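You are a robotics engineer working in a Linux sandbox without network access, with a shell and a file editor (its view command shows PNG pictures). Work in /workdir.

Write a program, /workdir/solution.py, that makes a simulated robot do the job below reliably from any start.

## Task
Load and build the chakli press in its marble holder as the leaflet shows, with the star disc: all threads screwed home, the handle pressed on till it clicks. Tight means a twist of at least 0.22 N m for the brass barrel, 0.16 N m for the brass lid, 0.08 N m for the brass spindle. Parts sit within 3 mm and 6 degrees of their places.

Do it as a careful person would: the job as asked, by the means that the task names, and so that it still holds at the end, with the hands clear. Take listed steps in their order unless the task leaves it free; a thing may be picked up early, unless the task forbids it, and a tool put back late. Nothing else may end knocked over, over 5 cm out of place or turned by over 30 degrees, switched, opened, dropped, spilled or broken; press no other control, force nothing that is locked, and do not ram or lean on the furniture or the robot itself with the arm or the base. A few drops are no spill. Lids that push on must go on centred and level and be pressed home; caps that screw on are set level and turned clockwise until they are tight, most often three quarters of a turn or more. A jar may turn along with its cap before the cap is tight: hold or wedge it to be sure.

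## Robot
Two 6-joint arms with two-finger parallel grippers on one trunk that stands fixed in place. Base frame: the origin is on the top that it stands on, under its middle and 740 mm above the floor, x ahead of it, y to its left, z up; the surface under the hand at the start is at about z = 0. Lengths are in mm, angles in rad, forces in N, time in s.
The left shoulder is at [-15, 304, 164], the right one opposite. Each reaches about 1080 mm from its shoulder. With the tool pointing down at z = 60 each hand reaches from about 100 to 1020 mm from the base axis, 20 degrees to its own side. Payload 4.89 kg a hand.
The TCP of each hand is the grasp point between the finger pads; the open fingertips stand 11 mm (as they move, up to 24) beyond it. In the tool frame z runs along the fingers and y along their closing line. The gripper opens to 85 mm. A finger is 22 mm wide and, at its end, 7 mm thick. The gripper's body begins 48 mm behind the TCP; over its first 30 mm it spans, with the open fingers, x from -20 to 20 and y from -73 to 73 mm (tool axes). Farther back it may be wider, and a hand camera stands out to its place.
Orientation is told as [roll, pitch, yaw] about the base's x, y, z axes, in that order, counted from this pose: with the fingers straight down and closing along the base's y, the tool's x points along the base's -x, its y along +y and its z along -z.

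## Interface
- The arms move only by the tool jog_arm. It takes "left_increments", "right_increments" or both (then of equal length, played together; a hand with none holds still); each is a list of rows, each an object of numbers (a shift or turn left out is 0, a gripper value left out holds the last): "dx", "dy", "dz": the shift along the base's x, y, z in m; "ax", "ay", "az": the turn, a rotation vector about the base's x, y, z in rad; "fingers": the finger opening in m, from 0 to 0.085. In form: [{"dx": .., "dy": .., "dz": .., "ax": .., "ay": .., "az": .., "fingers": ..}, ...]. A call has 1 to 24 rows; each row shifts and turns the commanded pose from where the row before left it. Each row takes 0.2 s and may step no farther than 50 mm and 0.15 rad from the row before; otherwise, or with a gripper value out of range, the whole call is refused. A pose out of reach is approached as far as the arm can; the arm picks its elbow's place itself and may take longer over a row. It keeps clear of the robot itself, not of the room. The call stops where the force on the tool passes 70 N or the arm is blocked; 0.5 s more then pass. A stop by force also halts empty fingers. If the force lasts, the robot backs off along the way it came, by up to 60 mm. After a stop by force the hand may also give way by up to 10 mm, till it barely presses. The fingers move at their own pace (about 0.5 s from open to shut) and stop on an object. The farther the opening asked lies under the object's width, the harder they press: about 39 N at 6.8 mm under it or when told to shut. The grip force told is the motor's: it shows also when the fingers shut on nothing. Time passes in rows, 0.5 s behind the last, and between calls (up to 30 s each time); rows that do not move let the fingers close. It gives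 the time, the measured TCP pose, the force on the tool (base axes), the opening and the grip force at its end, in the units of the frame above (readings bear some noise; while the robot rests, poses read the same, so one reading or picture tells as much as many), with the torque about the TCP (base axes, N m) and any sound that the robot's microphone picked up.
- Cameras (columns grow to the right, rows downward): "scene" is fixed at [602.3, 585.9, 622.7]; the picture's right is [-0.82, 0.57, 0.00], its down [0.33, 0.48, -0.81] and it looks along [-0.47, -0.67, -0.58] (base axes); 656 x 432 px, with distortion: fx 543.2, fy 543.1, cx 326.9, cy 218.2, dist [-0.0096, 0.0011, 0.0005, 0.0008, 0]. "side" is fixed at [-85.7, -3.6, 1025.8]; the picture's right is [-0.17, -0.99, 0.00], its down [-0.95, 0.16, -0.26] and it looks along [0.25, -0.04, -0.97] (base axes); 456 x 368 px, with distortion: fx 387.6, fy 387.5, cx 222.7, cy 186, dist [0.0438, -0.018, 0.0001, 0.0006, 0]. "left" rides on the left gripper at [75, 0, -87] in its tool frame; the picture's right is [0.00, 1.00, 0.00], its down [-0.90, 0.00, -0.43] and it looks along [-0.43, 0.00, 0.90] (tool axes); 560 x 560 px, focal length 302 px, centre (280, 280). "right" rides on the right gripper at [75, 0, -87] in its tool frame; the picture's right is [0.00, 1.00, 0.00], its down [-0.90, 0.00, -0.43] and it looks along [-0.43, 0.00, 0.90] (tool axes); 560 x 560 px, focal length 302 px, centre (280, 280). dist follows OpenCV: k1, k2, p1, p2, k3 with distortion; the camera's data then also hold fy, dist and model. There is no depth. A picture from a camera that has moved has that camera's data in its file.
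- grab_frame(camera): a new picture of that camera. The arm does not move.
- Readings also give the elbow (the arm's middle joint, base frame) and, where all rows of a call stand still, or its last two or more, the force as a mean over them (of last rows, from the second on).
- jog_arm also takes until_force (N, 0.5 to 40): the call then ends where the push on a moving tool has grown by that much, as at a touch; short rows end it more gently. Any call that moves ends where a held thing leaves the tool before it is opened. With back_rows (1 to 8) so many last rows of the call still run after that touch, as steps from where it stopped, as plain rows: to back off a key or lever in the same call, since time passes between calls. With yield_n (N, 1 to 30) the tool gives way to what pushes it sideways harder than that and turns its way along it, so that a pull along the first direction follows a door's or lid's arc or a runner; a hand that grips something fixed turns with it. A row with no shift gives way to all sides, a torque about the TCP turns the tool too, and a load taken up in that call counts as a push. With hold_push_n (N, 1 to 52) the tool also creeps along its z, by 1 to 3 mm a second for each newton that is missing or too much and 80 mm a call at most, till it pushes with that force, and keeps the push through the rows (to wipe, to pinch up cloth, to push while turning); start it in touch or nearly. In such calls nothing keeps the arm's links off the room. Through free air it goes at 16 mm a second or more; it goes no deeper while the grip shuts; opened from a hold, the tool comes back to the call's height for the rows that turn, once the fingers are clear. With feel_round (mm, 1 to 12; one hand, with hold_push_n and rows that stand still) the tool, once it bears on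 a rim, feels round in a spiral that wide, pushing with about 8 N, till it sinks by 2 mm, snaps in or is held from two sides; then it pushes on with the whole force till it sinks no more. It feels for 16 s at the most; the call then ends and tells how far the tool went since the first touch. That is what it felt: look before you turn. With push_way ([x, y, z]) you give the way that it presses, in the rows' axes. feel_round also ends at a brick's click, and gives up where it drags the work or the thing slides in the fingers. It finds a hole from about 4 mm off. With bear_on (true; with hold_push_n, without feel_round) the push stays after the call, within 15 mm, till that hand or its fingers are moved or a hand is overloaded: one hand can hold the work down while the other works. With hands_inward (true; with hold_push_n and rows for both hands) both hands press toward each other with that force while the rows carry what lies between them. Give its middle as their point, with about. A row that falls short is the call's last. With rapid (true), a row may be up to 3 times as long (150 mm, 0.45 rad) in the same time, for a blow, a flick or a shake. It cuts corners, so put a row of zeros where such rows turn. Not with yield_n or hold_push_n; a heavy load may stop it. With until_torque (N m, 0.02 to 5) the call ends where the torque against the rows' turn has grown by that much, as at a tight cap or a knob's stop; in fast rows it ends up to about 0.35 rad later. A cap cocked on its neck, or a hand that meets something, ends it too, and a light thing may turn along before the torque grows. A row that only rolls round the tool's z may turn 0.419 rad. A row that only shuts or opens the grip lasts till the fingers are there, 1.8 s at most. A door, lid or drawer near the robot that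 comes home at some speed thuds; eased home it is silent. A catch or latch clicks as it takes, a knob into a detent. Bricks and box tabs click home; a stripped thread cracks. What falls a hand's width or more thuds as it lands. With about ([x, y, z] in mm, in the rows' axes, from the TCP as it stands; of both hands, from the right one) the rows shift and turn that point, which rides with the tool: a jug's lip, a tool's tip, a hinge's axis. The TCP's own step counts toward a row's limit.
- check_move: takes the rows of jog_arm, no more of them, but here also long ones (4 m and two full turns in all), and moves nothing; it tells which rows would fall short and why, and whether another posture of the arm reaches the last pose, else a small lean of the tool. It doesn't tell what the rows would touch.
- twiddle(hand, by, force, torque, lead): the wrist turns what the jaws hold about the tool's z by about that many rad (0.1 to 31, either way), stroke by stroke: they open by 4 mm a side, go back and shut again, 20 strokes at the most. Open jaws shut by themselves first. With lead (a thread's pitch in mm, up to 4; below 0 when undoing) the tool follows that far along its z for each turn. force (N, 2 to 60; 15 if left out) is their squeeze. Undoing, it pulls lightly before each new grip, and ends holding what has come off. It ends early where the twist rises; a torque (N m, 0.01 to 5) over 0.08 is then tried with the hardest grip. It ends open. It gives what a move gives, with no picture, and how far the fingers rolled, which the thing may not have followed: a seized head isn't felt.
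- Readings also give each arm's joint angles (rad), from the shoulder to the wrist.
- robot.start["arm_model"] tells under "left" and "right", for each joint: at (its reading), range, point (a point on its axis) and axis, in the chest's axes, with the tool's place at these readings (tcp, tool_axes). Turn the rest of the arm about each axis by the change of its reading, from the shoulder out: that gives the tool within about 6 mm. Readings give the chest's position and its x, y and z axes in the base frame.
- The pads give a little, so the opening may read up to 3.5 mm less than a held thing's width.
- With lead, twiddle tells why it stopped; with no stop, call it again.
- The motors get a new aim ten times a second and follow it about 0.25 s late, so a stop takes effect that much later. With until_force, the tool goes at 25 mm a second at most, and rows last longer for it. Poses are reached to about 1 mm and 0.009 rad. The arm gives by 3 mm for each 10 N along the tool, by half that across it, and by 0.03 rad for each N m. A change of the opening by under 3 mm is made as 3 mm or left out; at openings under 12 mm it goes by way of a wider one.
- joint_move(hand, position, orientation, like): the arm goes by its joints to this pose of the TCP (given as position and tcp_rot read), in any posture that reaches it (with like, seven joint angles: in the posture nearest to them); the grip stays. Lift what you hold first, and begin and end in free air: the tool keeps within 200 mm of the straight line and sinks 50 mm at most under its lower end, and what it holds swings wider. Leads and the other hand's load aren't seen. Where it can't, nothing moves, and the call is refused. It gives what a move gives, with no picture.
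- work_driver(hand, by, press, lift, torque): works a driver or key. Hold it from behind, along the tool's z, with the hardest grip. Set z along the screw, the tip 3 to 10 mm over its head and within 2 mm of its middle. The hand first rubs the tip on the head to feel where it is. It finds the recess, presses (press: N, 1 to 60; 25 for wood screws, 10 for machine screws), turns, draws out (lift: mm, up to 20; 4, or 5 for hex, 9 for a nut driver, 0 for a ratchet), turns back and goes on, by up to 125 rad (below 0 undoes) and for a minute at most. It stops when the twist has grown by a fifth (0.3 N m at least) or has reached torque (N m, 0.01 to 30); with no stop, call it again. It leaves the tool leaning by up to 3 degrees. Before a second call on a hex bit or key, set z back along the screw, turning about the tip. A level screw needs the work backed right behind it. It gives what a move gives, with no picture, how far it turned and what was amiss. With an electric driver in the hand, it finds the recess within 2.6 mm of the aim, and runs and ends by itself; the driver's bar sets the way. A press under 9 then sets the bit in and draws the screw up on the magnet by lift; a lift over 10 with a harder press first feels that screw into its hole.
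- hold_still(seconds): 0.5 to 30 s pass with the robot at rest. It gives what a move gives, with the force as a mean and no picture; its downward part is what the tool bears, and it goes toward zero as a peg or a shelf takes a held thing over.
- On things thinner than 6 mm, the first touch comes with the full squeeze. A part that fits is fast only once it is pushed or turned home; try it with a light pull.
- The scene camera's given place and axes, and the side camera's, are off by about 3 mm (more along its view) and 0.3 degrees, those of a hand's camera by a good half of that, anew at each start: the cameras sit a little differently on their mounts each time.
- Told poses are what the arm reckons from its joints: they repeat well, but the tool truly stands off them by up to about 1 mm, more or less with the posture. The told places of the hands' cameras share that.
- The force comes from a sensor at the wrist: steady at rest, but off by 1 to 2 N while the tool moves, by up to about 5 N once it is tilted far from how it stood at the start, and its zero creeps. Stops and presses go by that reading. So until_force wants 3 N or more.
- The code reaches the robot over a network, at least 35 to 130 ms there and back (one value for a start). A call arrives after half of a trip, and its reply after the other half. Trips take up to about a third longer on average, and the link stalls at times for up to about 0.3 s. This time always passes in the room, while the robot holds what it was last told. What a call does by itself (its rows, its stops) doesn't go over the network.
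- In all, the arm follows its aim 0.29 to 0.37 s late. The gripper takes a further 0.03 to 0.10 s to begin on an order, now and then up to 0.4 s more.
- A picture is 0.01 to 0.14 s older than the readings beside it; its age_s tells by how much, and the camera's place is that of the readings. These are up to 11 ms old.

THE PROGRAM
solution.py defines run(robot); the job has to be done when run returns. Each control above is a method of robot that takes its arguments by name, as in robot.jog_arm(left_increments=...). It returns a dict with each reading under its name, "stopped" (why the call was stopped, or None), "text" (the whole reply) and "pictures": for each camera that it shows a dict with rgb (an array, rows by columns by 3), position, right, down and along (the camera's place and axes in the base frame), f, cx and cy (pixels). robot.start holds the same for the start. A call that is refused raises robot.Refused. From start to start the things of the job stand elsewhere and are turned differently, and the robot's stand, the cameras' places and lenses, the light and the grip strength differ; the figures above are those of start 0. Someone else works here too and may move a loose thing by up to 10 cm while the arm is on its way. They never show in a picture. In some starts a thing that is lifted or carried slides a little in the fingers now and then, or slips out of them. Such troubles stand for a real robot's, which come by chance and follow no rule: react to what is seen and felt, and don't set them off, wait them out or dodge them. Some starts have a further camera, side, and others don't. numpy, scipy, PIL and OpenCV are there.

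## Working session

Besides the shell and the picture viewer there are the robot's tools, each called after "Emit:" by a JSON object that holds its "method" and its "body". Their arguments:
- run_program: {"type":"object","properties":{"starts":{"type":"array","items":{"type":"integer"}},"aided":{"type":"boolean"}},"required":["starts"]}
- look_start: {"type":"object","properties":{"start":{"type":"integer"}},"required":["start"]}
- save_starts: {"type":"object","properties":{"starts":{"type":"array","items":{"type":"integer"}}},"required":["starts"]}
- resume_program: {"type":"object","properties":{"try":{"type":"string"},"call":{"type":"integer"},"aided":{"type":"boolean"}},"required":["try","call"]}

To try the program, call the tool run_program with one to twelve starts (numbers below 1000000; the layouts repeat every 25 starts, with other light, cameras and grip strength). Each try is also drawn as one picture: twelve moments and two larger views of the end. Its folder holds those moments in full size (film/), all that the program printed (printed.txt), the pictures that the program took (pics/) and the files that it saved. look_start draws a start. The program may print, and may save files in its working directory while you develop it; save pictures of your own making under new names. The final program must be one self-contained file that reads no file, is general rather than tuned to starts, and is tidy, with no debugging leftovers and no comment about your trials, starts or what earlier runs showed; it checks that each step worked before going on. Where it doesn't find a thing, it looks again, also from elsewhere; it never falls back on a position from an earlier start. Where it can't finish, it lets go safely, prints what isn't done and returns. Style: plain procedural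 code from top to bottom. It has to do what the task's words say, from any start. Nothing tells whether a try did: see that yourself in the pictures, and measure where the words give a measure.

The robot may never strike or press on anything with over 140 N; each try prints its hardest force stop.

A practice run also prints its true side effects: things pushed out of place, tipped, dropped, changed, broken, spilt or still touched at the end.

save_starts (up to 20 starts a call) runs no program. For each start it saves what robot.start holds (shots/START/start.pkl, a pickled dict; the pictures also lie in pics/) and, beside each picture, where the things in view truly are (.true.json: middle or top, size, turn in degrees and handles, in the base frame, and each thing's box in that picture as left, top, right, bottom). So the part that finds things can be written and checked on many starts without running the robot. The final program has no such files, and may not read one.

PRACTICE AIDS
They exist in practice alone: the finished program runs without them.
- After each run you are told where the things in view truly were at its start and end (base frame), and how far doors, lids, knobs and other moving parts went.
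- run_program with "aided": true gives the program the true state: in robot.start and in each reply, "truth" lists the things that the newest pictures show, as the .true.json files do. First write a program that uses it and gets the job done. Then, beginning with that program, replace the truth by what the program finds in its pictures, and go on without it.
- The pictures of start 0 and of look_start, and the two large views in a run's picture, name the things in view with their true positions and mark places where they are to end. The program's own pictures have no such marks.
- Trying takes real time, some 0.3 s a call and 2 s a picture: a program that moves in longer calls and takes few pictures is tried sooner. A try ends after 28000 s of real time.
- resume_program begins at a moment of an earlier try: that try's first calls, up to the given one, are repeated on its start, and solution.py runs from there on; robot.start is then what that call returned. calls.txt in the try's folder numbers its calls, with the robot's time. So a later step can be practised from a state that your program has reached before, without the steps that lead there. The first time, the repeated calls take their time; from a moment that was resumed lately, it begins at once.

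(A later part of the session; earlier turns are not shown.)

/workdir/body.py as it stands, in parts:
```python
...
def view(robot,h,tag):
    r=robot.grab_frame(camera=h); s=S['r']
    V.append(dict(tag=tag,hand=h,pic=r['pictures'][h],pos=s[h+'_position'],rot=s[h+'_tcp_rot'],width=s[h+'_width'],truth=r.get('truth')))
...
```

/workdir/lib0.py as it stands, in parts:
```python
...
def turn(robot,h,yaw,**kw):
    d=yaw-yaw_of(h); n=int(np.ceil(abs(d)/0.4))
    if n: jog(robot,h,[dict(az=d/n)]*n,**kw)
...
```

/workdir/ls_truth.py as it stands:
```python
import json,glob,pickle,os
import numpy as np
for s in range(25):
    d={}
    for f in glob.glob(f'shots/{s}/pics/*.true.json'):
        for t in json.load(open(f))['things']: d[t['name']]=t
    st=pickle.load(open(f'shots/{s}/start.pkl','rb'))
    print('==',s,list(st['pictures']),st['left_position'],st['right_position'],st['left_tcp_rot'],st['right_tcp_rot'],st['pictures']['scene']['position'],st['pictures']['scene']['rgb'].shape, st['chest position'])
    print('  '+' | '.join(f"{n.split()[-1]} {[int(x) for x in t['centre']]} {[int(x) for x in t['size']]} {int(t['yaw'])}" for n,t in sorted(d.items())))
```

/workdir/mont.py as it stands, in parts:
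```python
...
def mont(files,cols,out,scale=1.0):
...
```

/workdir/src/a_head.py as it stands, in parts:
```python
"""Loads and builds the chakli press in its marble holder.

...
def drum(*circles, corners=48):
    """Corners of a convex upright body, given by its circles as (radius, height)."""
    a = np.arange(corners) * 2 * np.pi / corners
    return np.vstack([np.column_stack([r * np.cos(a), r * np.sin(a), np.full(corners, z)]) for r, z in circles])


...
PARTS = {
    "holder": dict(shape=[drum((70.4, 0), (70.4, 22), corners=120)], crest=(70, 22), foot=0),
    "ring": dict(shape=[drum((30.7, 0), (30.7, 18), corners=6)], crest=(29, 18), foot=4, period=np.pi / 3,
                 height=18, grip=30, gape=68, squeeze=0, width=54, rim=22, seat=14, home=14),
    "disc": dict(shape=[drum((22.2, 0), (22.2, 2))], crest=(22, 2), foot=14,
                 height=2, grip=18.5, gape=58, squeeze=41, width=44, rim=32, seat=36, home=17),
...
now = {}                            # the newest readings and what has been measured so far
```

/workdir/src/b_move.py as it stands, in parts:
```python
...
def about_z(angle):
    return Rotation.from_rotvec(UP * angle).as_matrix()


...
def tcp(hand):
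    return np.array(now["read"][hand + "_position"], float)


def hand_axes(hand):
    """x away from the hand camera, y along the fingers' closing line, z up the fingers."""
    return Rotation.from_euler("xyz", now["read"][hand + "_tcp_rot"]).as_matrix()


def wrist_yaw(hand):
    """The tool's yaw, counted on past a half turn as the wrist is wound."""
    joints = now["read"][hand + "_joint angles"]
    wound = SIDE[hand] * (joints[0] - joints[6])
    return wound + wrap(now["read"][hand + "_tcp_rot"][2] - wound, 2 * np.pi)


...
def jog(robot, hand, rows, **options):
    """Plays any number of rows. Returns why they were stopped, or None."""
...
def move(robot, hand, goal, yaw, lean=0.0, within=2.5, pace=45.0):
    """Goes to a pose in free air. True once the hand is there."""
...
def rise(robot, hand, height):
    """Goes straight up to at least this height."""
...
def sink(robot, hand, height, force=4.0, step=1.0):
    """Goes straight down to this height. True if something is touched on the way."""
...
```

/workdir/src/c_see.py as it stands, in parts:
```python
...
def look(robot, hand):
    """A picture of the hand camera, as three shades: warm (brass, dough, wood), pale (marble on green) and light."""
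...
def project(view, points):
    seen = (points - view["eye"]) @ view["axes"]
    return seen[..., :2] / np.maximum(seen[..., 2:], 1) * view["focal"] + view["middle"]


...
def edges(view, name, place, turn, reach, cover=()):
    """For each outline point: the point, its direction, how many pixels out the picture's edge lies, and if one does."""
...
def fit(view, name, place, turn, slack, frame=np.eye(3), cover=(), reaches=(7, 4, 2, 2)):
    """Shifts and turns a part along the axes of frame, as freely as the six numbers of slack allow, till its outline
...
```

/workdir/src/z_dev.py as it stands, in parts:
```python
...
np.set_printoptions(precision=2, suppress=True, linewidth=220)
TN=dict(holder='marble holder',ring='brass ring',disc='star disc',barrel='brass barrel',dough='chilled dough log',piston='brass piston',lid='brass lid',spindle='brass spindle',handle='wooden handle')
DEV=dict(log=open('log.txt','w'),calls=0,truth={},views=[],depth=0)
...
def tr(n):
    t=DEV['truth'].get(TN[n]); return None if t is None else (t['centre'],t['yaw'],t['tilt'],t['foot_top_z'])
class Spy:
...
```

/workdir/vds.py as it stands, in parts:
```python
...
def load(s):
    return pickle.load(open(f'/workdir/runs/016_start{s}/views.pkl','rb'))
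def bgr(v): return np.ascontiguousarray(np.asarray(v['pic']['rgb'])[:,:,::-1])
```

View /workdir/runs/018_start3/film.png

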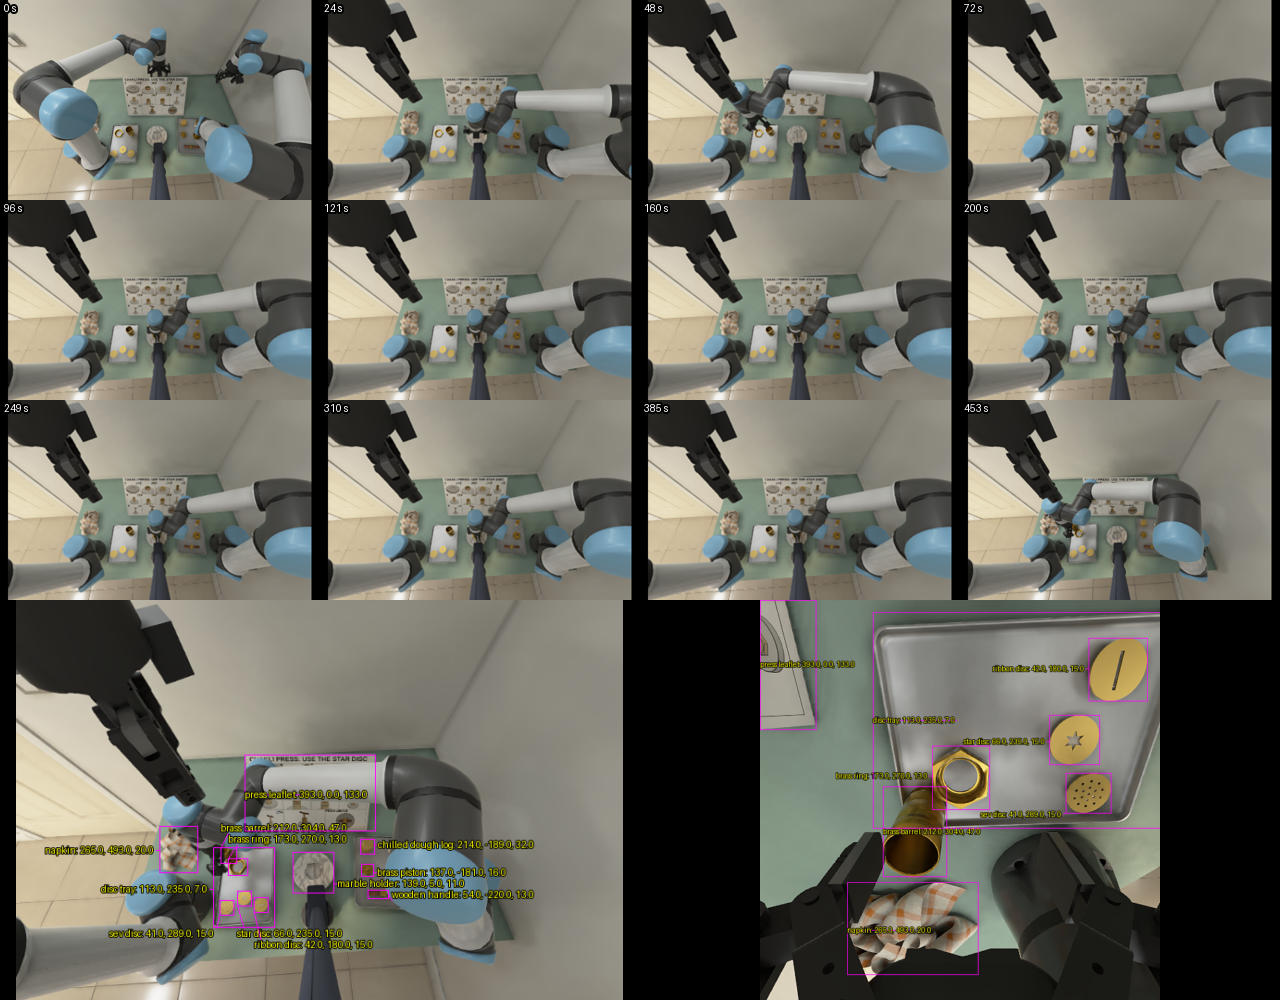

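```bash
cd /workdir && head -30 runs/018_start3/calls.txt; python3 -c "
import pickle
s=pickle.load(open('shots/3/start.pkl','rb'))
print({k:(v['position']) for k,v in s['pictures'].items()}); print(s['arm_model']['right'])"
```

```text
1 2.3 s jog_arm
2 5.5 s jog_arm
3 8.6 s jog_arm
4 10.7 s jog_arm
5 15.1 s jog_arm
6 15.2 s check_move
7 16.2 s jog_arm
8 18.0 s jog_arm
9 18.1 s grab_frame
10 18.4 s check_move
11 19.5 s jog_arm
12 19.7 s grab_frame
13 24.1 s jog_arm
14 24.2 s grab_frame
15 29.8 s jog_arm
16 32.7 s jog_arm
17 32.9 s grab_frame
18 37.0 s jog_arm
19 37.2 s grab_frame
20 38.5 s jog_arm
21 41.1 s jog_arm
22 42.3 s jog_arm
23 42.4 s check_move
24 47.9 s jog_arm
25 50.9 s jog_arm
26 51.0 s grab_frame
27 51.3 s check_move
28 51.5 s check_move
29 52.7 s jog_arm
30 54.2 s jog_arm
{'scene': array([-92.,  -4., 849.]), 'right': array([ 291.5, -426.3,  372.9]), 'left': array([398. , -31.3, 334. ]), 'side': array([427.8, 760. , 437.8])}
{'at': [-0.4681, -0.53355, 0.0, 2.10958, 1.57464, 1.56905, -0.4777], 'range': [[-2.96706, 2.96706], [-1.65806, 1.95477], [0.0, 0.0], [0.03491, 2.86234], [-1.15192, 4.76475], [-2.96706, 2.96706], [-3.05433, 3.05433]], 'point': [[60.0, -420.0, 0.0], [122.3, -296.8, 0.0], [122.3, -296.8, 0.0], [-129.7, -316.2, 366.0], [220.1, -493.1, 363.9], [277.4, -379.7, 363.9], [366.6, -424.6, 263.8]], 'axis': [[0.0, 0.0, 1.0], [0.4511, 0.8924, 0.0], [0.0, 0.0, 0.0], [0.4511, 0.8924, 0.0], [-0.4511, -0.8924, 0.0], [-0.8924, 0.4511, 0.0014], [-0.0004, 0.0022, -1.0]], 'slides': [False, False, False, False, False, False, False], 'tcp': [366.5, -424.3, 121.7], 'tool_axes': [[-1.0, -0.0096, 0.0004], [-0.0096, 1.0, 0.0022], [-0.0004, 0.0022, -1.0]]}
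```

```bash
cd /workdir && cat > t5.py <<'E'
import pickle,numpy as np,cv2,mont
ims=[]
for s in range(25):
    st=pickle.load(open(f'shots/{s}/start.pkl','rb'))
    x,y=np.meshgrid(np.arange(900,-200,-4.),np.arange(800,-800,-4.),indexing='ij')
    P=np.dstack([x,y,0*x]); out=np.zeros(x.shape+(3,),np.uint8)
    for c in ('side','scene','right'):
        if c not in st['pictures']: continue
        p=st['pictures'][c]; R=np.column_stack([p['right'],p['down'],p['along']]); q=(P-p['position'])@R
        z=np.maximum(q[...,2],1); u=(q[...,0]/z*p['f']+p['cx']).astype('f4'); v=(q[...,1]/z*p['f']+p['cy']).astype('f4')
        im=np.asarray(p['rgb']); h,w=im.shape[:2]
        ok=(q[...,2]>1)&(u>0)&(u<w-1)&(v>0)&(v<(h-1 if c!='right' else 310))
        r=cv2.remap(np.ascontiguousarray(im[:,:,::-1]),u,v,1)
        g=lambda a:(a[...,1].astype(int)-a[...,2]>10)&(a[...,1].astype(int)-a[...,0]>3)
        ok&=~g(out)
        out[ok]=r[ok]
    for yy in (-600,600): out[::4,int((800-yy)/4)]=(0,0,255)
    cv2.putText(out,str(s),(5,20),0,.7,(0,255,255),2); ims.append(out)
mont.mont(ims,5,'v/a.png',0.95)
E
python3 t5.py
```

```text
(no output)
```

View /workdir/v/a.png

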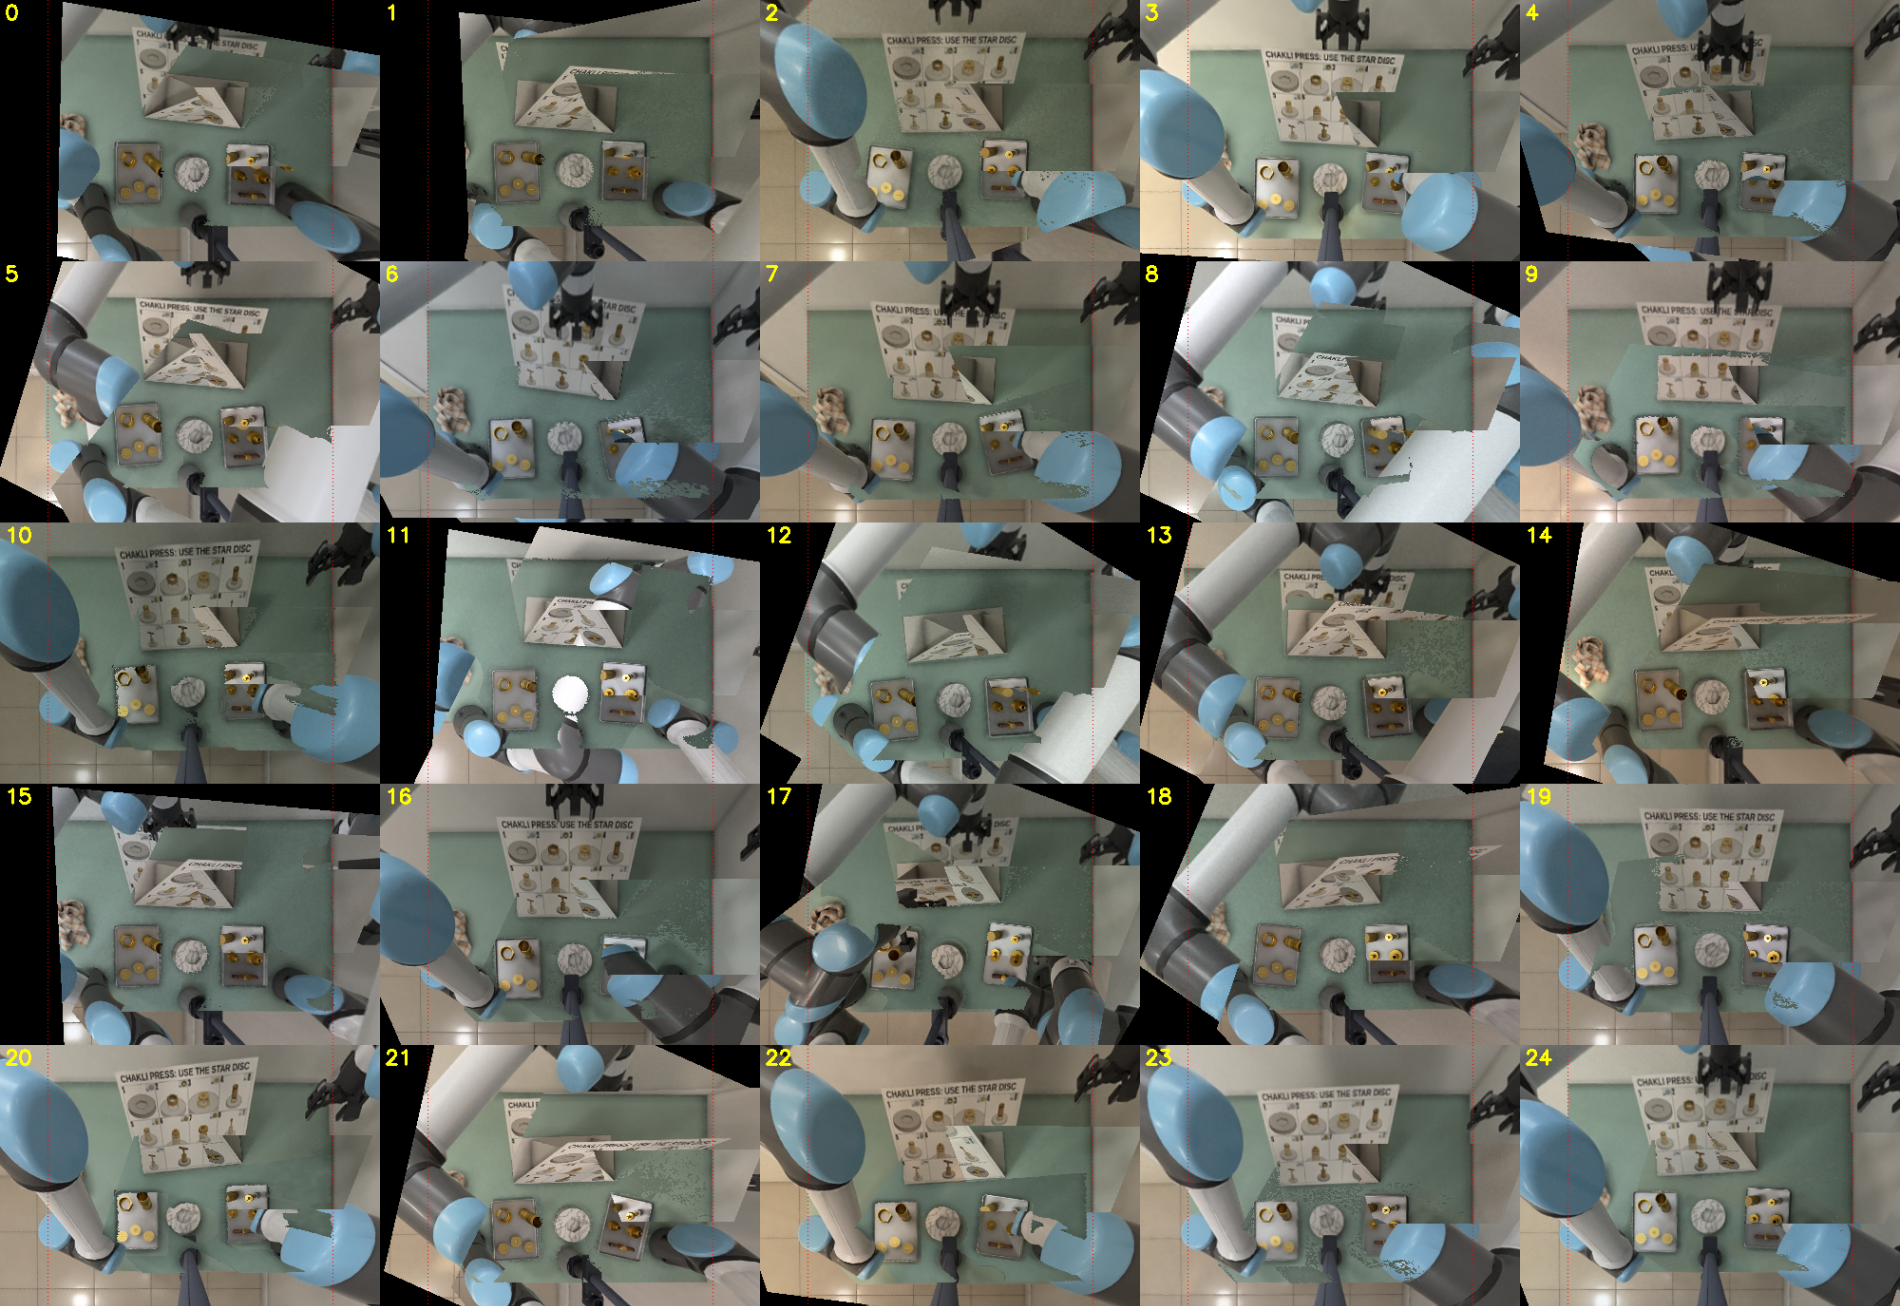

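```bash
cd /workdir && cat > elb.py <<'E'
import numpy as np
def elbow(p):
    d=np.array(p[:2])-[60,-420]; D=np.hypot(*d); az=np.arctan2(d[1],d[0])-np.arcsin(134/D)
    r=np.sqrt(D*D-134**2)-100; h=p[2]+242-164; L=np.hypot(r,h)
    a=np.arctan2(h,r)+np.arccos((425**2+L*L-392**2)/(2*425*L)); re=425*np.cos(a)
    u=np.array([np.cos(az),np.sin(az)]); n=np.array([-u[1],u[0]])
    ys=[(-420+re*u[1]+l*n[1])-R*abs(u[1]) for l,R in ((-50,58),(200,60))]
    return round(min(ys)),round(164+425*np.sin(a))
def path(a,b): 
    return min(elbow(np.array(a)+(np.array(b)-a)*t) for t in np.linspace(0,1,30))
if __name__=='__main__':
    print('blocked',elbow([143,-50,228]))
    for p in ([136,-25,135],[136,-25,160],[136,-55,135],[136,-25,240],[175,75,260],[175,75,300],[175,-55,300],[389,-404,272],[280,-280,380],[300,-280,480],[79,-137,660],[130,30,330]): print(p,elbow(p))
    for a,b in (([389,-404,272],[280,-280,380]),([280,-280,380],[175,75,260]),([170,100,250],[300,-280,480]),([140,0,250],[300,-280,480]),([300,-280,480],[79,-137,660])): print(a,b,path(a,b))
E
python3 elb.py; python3 ls_truth.py | grep == | awk -F'] ' '{print $2"] "$3"]"}' | tr '\n' ';'
```

```text
blocked (-600, 570)
[136, -25, 135] (-541, 586)
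[136, -25, 160] (-554, 583)
[136, -55, 135] (-569, 580)
[136, -25, 240] (-583, 577)
[175, 75, 260] (-488, 589)
[175, 75, 300] (-494, 589)
[175, -55, 300] (-601, 568)
[389, -404, 272] (-419, 544)
[280, -280, 380] (-478, 507)
[300, -280, 480] (-476, 538)
[79, -137, 660] (-561, 582)
[130, 30, 330] (-545, 585)
[389, -404, 272] [280, -280, 380] (-478, 507)
[280, -280, 380] [175, 75, 260] (-599, 548)
[170, 100, 250] [300, -280, 480] (-589, 560)
[140, 0, 250] [300, -280, 480] (-615, 552)
[300, -280, 480] [79, -137, 660] (-590, 563)
[474.5, -5.2, 296.7] [389.7, -404.1, 271.6];[386.9, -36.4, 324.4] [435.1, -422.2, 292.7];[560.7, -12.9, 245.6] [382.6, -409.6, 315.9];[473.5, -30.5, 247.6] [366.5, -424.2, 285.7];[386.8, -38.3, 262.0] [353.3, -436.2, 350.1];[607.9, -38.5, 260.5] [416.6, -449.3, 337.4];[388.1, -18.1, 249.1] [329.8, -454.2, 291.3];[385.5, -49.2, 296.7] [384.9, -408.0, 304.2];[387.5, -32.4, 330.1] [370.9, -421.1, 249.5];[383.1, -65.3, 321.6] [318.9, -462.0, 273.9];[558.7, 50.1, 307.6] [406.6, -386.3, 267.9];[559.9, 35.0, 340.2] [372.1, -420.1, 303.7];[466.6, -87.4, 303.0] [385.5, -407.2, 246.9];[385.4, -49.6, 298.1] [350.0, -438.1, 268.7];[387.8, -19.8, 347.5] [346.0, -442.0, 253.6];[472.9, 37.7, 301.7] [382.9, -410.6, 296.3];[474.6, -6.1, 282.0] [309.4, -467.8, 351.2];[473.5, -32.7, 269.0] [379.8, -412.9, 324.5];[387.3, -31.7, 329.1] [354.9, -434.8, 305.6];[561.3, 18.1, 307.0] [340.7, -446.1, 283.7];[560.8, 21.8, 326.9] [392.3, -401.1, 253.4];[386.9, -35.3, 337.7] [335.7, -450.1, 244.1];[558.5, -47.3, 313.0] [398.6, -395.1, 305.3];[560.4, -25.7, 320.1] [338.1, -448.3, 279.7];[473.2, -37.6, 243.5] [354.4, -435.1, 331.2];
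```

```bash
cd /workdir && cat > dv.py <<'E'
import pickle,glob,sys
import numpy as np,cv2,mont
exec(open('/workdir/src/a_head.py').read()+open('/workdir/src/b_move.py').read()+open('/workdir/src/c_see.py').read()+open('/workdir/src/d_job.py').read())
np.set_printoptions(precision=2,suppress=True,linewidth=220)
TN=dict(holder='marble holder',ring='brass ring',disc='star disc',barrel='brass barrel',dough='chilled dough log',piston='brass piston',lid='brass lid',spindle='brass spindle',handle='wooden handle')
def load(run):
    V=pickle.load(open(glob.glob(f'/workdir/runs/{run}*')[0]+'/views.pkl','rb'))
    return V
class Fake:
    def grab_frame(s,camera): return {'pictures':{camera:s.p}}
def mk(v,fix=None):
    h=v['hand']; r=Fake(); r.p=dict(v['pic']); r.p['rgb']=cv2.imdecode(v['pic']['rgb'],1)
    now.update(v['now'])
    now['read']={h+'_position':v['pos'],h+'_tcp_rot':v['rot'],h+'_width':v['width']}
    now['fix']={h:v['fix'] if fix is None else fix}
    return look(r,h)
def true_pose(v,n):
    t=v['truth'][TN[n]]; return np.r_[t['centre'][:2],t['foot_top_z'][0]],about_z(np.radians(t['yaw']))
def crop(view,center,r=60,size=480,marks=(),shade=None):
    c=project(view,np.asarray(center,float)); k=size/(2*r)
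    M=np.array([[k,0,size/2-k*c[0]],[0,k,size/2-k*c[1]]])
    im=np.ascontiguousarray(view['picture']['rgb'][:,:,::-1]) if shade is None else cv2.cvtColor(np.clip(view[shade]*300+50,0,255).astype('u1'),cv2.COLOR_GRAY2BGR)
    im=cv2.warpAffine(im,M,(size,size),flags=cv2.INTER_CUBIC)
    for pts,col in marks:
        for p in pts: cv2.circle(im,tuple(np.rint((M@np.r_[p,1])*16).astype(int)),16,col,-1,cv2.LINE_AA,4)
    return im
def show_fit(view,name,place,turn,r=60,size=480,shade=None):
    P,n,out,found=edges(view,name,place,turn,2); uv=project(view,P)
    return crop(view,place+turn@[0,0,PARTS[name].get('height',22)/2],r,size,[(uv[::2],(255,0,0)),((uv+n*out[:,None])[found][::2],(0,0,255))],shade)
E
cat > t6.py <<'E'
from dv import *
V=load('018_start3')
print([(i,v['call'],v['tag']) for i,v in enumerate(V[:12])])
ims=[]
for i in (6,7,8,9):
    v=mk(V[i]); p,t=true_pose(V[i],'ring')
    if i==9:
        p=v['tcp']+[0,0,-30.4]; t=v['hand']
    p,t,s=fit(v,'ring',p,t,[3,3,0,0,0,.1]); print(i,p,s,v['tcp'])
    ims.append(show_fit(v,'ring',p,t,60 if i==6 else 90))
v=mk(V[9]); h=np.array([138,4.8,0.])
for y in (34.8,):
    a=np.radians(y); hexp=drum((27.65/np.cos(np.pi/6),22),corners=6)@about_z(a).T+h
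    pts=np.vstack([np.linspace(hexp[k],hexp[(k+1)%6],8) for k in range(6)])
    ims.append(crop(v,h+[0,0,22],60,marks=[(project(v,pts),(0,0,255))]))
ims.append(crop(v,h+[0,0,22],60))
v=mk(V[10]); ims.append(crop(v,h+[0,0,22],130))
v=mk(V[6]);p,t=true_pose(V[6],'ring'); ims.append(crop(v,p+[0,0,9],60,shade='warm'))
mont.mont(ims,4,'v/a.png')
E
python3 t6.py
```

```text
[(0, 9, 'find_holder'), (1, 12, 'find_holder'), (2, 14, 'calibrate'), (3, 17, 'calibrate'), (4, 19, 'calibrate'), (5, 26, 'find_part'), (6, 31, 'find_part'), (7, 35, 'take'), (8, 39, 'take'), (9, 43, 'find_holder'), (10, 47, 'carry_in'), (11, 130, 'find_holder')]
6 [171.32 268.49   4.  ] 0.8079470198675497 [170.6 317.4 134.5]
7 [170.65 269.57   4.  ] 0.6585365853658537 [171.1 268.   48.2]
8 [171.17 269.38   4.  ] 0.5929203539823009 [171.3 268.8  34.4]
9 [138.35  80.79 104.1 ] 0.4888888888888889 [138.3  79.8 134.5]
```

View /workdir/v/a.png

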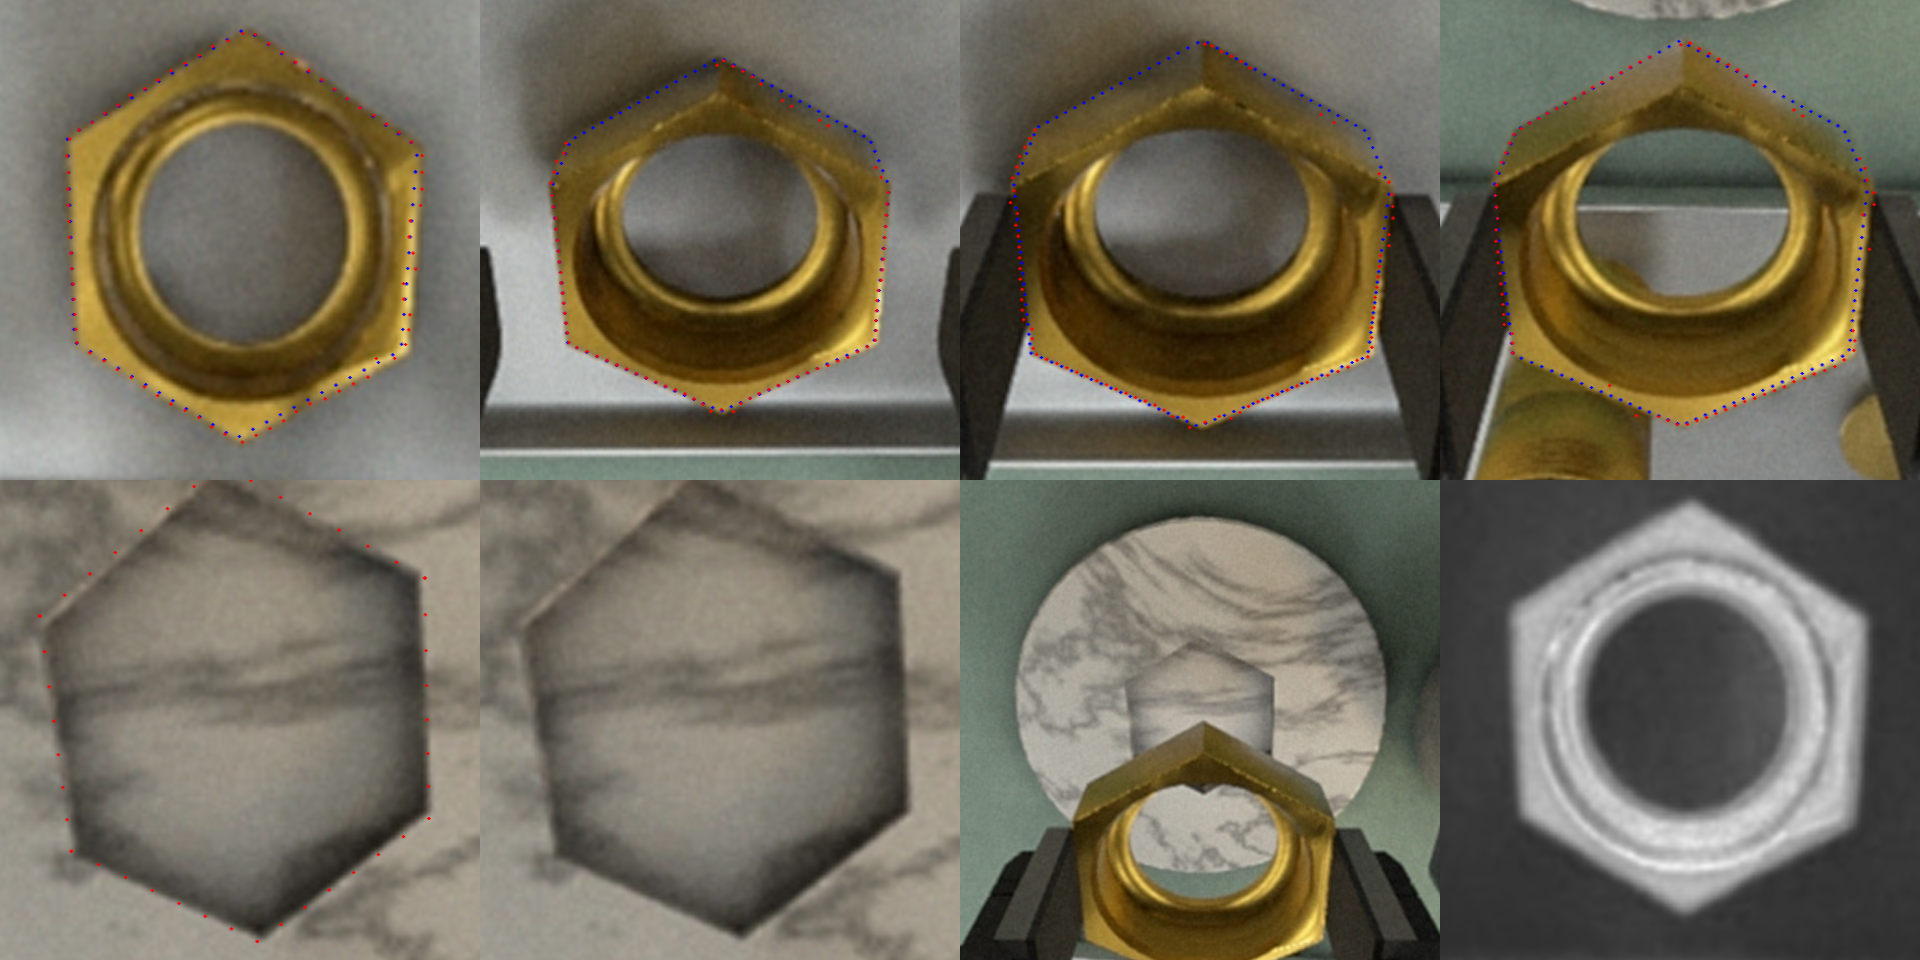

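```bash
cd /workdir && cat > mk.sh <<'E'
#!/bin/bash
# build a test program: library + dev helpers + given body
cd /workdir/src; cat a_head.py b_move.py c_see.py d_job.py z_dev.py /workdir/$1 > ../solution.py
E
chmod +x mk.sh; cat > tb.py <<'E'

def run(robot):
    robot=Spy(robot); now.update(read=robot.start,fix={'right':np.array([-0.47,2.04,2.23,0.005,0,0.0016])},top=22,holder=np.array([138,4.8,0]))
    h='right'
    def P(t): print(t,st(h),now['read']['stopped'],tr('ring'),tr('holder'))
    P('start')
    p0=tcp(h); y0=wrist_yaw(h)
    for dx,dy,dyaw,fr in ((0,0,0,3),(0,0,0.02,3),(1.5,0,0.02,3),(0,-1.5,0.02,3),(-1.2,1.2,0.04,3),(0,0,-0.02,3)):
        move(robot,h,p0+[dx,dy,0],y0+dyaw,within=0.4)
        sink(robot,h,43,force=3.5); P('touch')
        if tcp(h)[2]>48:
            t=now['read']['clock']
            jog(robot,h,[{}]*2,hold_push_n=8,feel_round=fr); P('felt %.1f s'%(now['read']['clock']-t))
            print([l for l in now['read']['text'].split('\n') if not l.startswith(('left','right_','chest','clock'))])
        look(robot,h); P('seen')
        rise(robot,h,57)
E
./mk.sh tb.py
```

```text
(no output)
```

Emit:
{"method": "resume_program", "body": {"try": "018_start3", "call": 52, "aided": true}}

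```text
start 3: the program ran to its end; ended at 145 s after 45 calls; force stops 0; side effects: press ring is still touched; picture: runs/019_start3/film.png
truly, at the start (base frame, mm): marble holder middle [139.0, 5.0, 11.0], turned -84.0 degrees; brass ring middle [172.0, 270.0, 13.0], turned -91.0 degrees; star disc middle [62.0, 230.0, 15.0], turned -91.0 degrees; chilled dough log middle [214.0, -189.0, 32.0], turned -96.0 degrees; brass piston middle [137.0, -181.0, 16.0], turned -96.0 degrees; brass barrel middle [170.0, 183.0, 47.0], turned -91.0 degrees; brass lid middle [124.0, -270.0, 16.0], turned -96.0 degrees; brass spindle middle [203.0, -282.0, 45.0], turned -96.0 degrees; wooden handle middle [54.0, -220.0, 13.0], turned -96.0 degrees; press leaflet middle [393.0, 0.0, 133.0], turned -93.0 degrees; spindle tray middle [134.0, -229.0, 13.0], turned -96.0 degrees
truly, at the end (base frame, mm): marble holder middle [140.0, 5.0, 11.0], turned -84.0 degrees; brass ring middle [139.0, 5.0, 36.0], turned -84.0 degrees; star disc middle [62.0, 230.0, 15.0], turned -91.0 degrees; chilled dough log middle [214.0, -189.0, 32.0], turned -96.0 degrees; brass piston middle [137.0, -181.0, 16.0], turned -96.0 degrees; brass barrel middle [170.0, 183.0, 47.0], turned -91.0 degrees; brass lid middle [124.0, -270.0, 16.0], turned -96.0 degrees; brass spindle middle [203.0, -282.0, 45.0], turned -96.0 degrees; wooden handle middle [54.0, -220.0, 13.0], turned -96.0 degrees; ribbon disc middle [36.0, 176.0, 15.0], turned -91.0 degrees; disc tray middle [109.0, 229.0, 7.0], turned -91.0 degrees; spindle tray middle [134.0, -229.0, 13.0], turned -96.0 degrees; press leaflet middle [393.0, 0.0, 133.0], turned -93.0 degrees; sev disc middle [39.0, 286.0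, 15.0], turned -91.0 degrees
commanded pose now lies on the row's line, as far along as the tool got ([137.0, 7.0, 31.0], -83.0, 0, [22.0, 41.0]) ([139.0, 5.0, 11.0], -84.0, 0, [0.0, 22.0])
felt 4.6 s p[138.1, 4.8, 44.0] r[0.0, 0.003, 1.692] F[0.6, -0.5, 0.8] T[0.03, 0.03, 0.01] w54.0 g38.6 stopped in row 2 (right hand): it sank and bears again, or is held from two sides; the commanded pose is now the measured one ([139.0, 5.0, 23.0], -84.0, 0, [14.0, 32.0]) ([139.0, 5.0, 11.0], -84.0, 0, [0.0, 22.0])
["right joints allow a turn about the tool's z of: [3.665, -2.443]", 'the right tool went since the first touch: [1.7, -1.7, -8.1]', 'head pan, tilt: [-0.059, 1.025]', 'hardest press of base, trunk or arm so far: 64 N', 'stops so far: 1', 'stopped in row 2 (right hand): it sank and bears again, or is held from two sides; the commanded pose is now the measured one']
seen p[138.1, 4.8, 44.0] r[0.0, 0.003, 1.692] F[0.6, -0.5, 0.8] T[0.03, 0.03, 0.01] w54.0 g38.6 stopped in row 2 (right hand): it sank and bears again, or is held from two sides; the commanded pose is now the measured one ([139.0, 5.0, 23.0], -84.0, 0, [14.0, 32.0]) ([139.0, 5.0, 11.0], -84.0, 0, [0.0, 22.0])
touch p[138.3, 6.2, 51.3] r[0.0, -0.003, 1.632] F[0.6, 0.3, -1.2] T[-0.03, 0.07, 0.0] w54.0 g39.1 stopped in row 6 (right hand): the force on the tool changed by as much as was asked; the commanded pose now lies on the row's line, as far along as the tool got ([139.0, 7.0, 30.0], -87.0, 0, [21.0, 39.0]) ([139.0, 5.0, 11.0], -84.0, 0, [0.0, 22.0])
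felt 6.1 s p[138.7, 5.2, 44.0] r[0.0, 0.009, 1.681] F[0.6, -0.4, 0.4] T[0.04, 0.09, 0.0] w54.0 g39.2 stopped in row 2 (right hand): it sank and bears again, or is held from two sides; the commanded pose is now the measured one ([140.0, 6.0, 23.0], -84.0, 0, [14.0, 32.0]) ([140.0, 5.0, 11.0], -84.0, 0, [0.0, 22.0])
["right joints allow a turn about the tool's z of: [3.665, -2.443]", 'the right tool went since the first touch: [0.4, -1.0, -6.8]', 'head pan, tilt: [-0.059, 1.025]', 'hardest press of base, trunk or arm so far: 64 N', 'stops so far: 1', 'stopped in row 2 (right hand): it sank and bears again, or is held from two sides; the commanded pose is now the measured one']
seen p[138.7, 5.2, 44.0] r[0.0, 0.009, 1.681] F[0.6, -0.4, 0.4] T[0.04, 0.09, 0.0] w54.0 g39.2 stopped in row 2 (right hand): it sank and bears again, or is held from two sides; the commanded pose is now the measured one ([140.0, 6.0, 23.0], -84.0, 0, [14.0, 32.0]) ([140.0, 5.0, 11.0], -84.0, 0, [0.0, 22.0])
```

```bash
cd /workdir && grep -E "^(start|touch|felt)" runs/019_start3/printed.txt | sed -E 's/stopped in row [0-9]+ \(right hand\)//; s/; the commanded pose[^(]*//' | cut -c1-260; grep -E "hardest|went" runs/019_start3/printed.txt | cut -c55-260 | head -3
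```

```text
start p[138.4, 6.0, 55.0] r[0.003, 0.007, 1.651] F[0.3, 0.2, -1.5] T[-0.01, 0.05, 0.01] w54.0 g39.0 None ([139.0, 6.0, 33.0], -86.0, 1, [24.0, 43.0]) ([139.0, 5.0, 11.0], -84.0, 0, [0.0, 22.0])
touch p[138.2, 5.8, 51.4] r[-0.005, 0.0, 1.66] F[0.3, -0.4, 0.4] T[-0.01, 0.06, 0.02] w54.0 g38.6 : the force on the tool changed by as much as was asked([139.0, 6.0, 30.0], -85.0, 0, [21.0, 39.0]) ([139.0, 5.0, 11.0], -84.0, 0, [0.0, 22.0])
felt 4.5 s p[138.1, 4.6, 44.4] r[-0.002, 0.002, 1.67] F[1.1, -0.1, 0.7] T[0.01, 0.09, -0.01] w54.0 g38.6 : it sank and bears again, or is held from two sides([139.0, 5.0, 23.0], -85.0, 0, [14.0, 32.0]) ([139.0, 5.0, 11.0], -84.0, 0, [0.0, 22.0])
touch p[138.1, 6.4, 51.4] r[-0.002, 0.0, 1.67] F[0.7, -0.2, 0.4] T[0.06, 0.1, 0.0] w54.0 g38.8 : the force on the tool changed by as much as was asked([139.0, 7.0, 30.0], -85.0, 0, [21.0, 39.0]) ([139.0, 5.0, 11.0], -84.0, 0, [0.0, 22.0])
felt 4.6 s p[138.8, 4.4, 44.7] r[-0.001, 0.002, 1.675] F[0.5, -0.3, 0.6] T[0.03, 0.06, 0.01] w54.0 g38.4 : it sank and bears again, or is held from two sides([140.0, 5.0, 23.0], -84.0, 0, [14.0, 32.0]) ([139.0, 5.0, 11.0], -84.0, 0, [0.0, 22.0])
touch p[139.8, 5.2, 51.5] r[-0.004, 0.001, 1.675] F[0.5, 0.0, 0.8] T[-0.01, 0.05, 0.01] w54.0 g39.3 : the force on the tool changed by as much as was asked([141.0, 6.0, 30.0], -84.0, 0, [21.0, 39.0]) ([139.0, 5.0, 11.0], -84.0, 0, [0.0, 22.0])
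felt 4.5 s p[138.0, 5.2, 44.2] r[-0.002, 0.003, 1.677] F[0.7, -0.4, 0.1] T[0.02, 0.08, 0.01] w54.0 g39.1 : it sank and bears again, or is held from two sides([139.0, 6.0, 23.0], -84.0, 0, [14.0, 32.0]) ([139.0, 5.0, 11.0], -84.0, 0, [0.0, 22.0])
touch p[138.2, 4.9, 50.8] r[-0.002, -0.006, 1.67] F[0.6, -0.1, -1.5] T[0.02, 0.08, 0.01] w54.0 g38.3 : the force on the tool changed by as much as was asked([139.0, 5.0, 29.0], -85.0, 0, [20.0, 39.0]) ([139.0, 5.0, 11.0], -84.0, 0, [0.0, 22.0])
felt 5.6 s p[138.7, 4.6, 44.2] r[0.004, -0.005, 1.703] F[0.7, -0.1, -0.1] T[0.0, -0.02, 0.0] w54.0 g38.7 : it sank and bears again, or is held from two sides([139.0, 5.0, 23.0], -83.0, 0, [14.0, 32.0]) ([139.0, 5.0, 11.0], -84.0, 0, [0.0, 22.0])
touch p[136.3, 6.6, 52.2] r[-0.002, 0.002, 1.694] F[1.0, 0.4, 0.3] T[0.0, 0.13, 0.0] w54.0 g38.5 : the force on the tool changed by as much as was asked([137.0, 7.0, 31.0], -83.0, 0, [22.0, 41.0]) ([139.0, 5.0, 11.0], -84.0, 0, [0.0, 22.0])
felt 4.6 s p[138.1, 4.8, 44.0] r[0.0, 0.003, 1.692] F[0.6, -0.5, 0.8] T[0.03, 0.03, 0.01] w54.0 g38.6 : it sank and bears again, or is held from two sides([139.0, 5.0, 23.0], -84.0, 0, [14.0, 32.0]) ([139.0, 5.0, 11.0], -84.0, 0, [0.0, 22.0])
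touch p[138.3, 6.2, 51.3] r[0.0, -0.003, 1.632] F[0.6, 0.3, -1.2] T[-0.03, 0.07, 0.0] w54.0 g39.1 : the force on the tool changed by as much as was asked([139.0, 7.0, 30.0], -87.0, 0, [21.0, 39.0]) ([139.0, 5.0, 11.0], -84.0, 0, [0.0, 22.0])
felt 6.1 s p[138.7, 5.2, 44.0] r[0.0, 0.009, 1.681] F[0.6, -0.4, 0.4] T[0.04, 0.09, 0.0] w54.0 g39.2 : it sank and bears again, or is held from two sides([140.0, 6.0, 23.0], -84.0, 0, [14.0, 32.0]) ([140.0, 5.0, 11.0], -84.0, 0, [0.0, 22.0])
665, -2.443]", 'the right tool went since the first touch: [-0.3, -1.0, -6.8]', 'head pan, tilt: [-0.059, 1.025]', 'hardest press of base, trunk or arm so far: 64 N', 'stops so far: 1', 'stopped in row 2 (r
665, -2.443]", 'the right tool went since the first touch: [0.6, -1.9, -6.9]', 'head pan, tilt: [-0.059, 1.025]', 'hardest press of base, trunk or arm so far: 64 N', 'stops so far: 1', 'stopped in row 2 (ri
665, -2.443]", 'the right tool went since the first touch: [-1.5, -0.1, -6.9]', 'head pan, tilt: [-0.059, 1.025]', 'hardest press of base, trunk or arm so far: 64 N', 'stops so far: 1', 'stopped in row 2 (r
```

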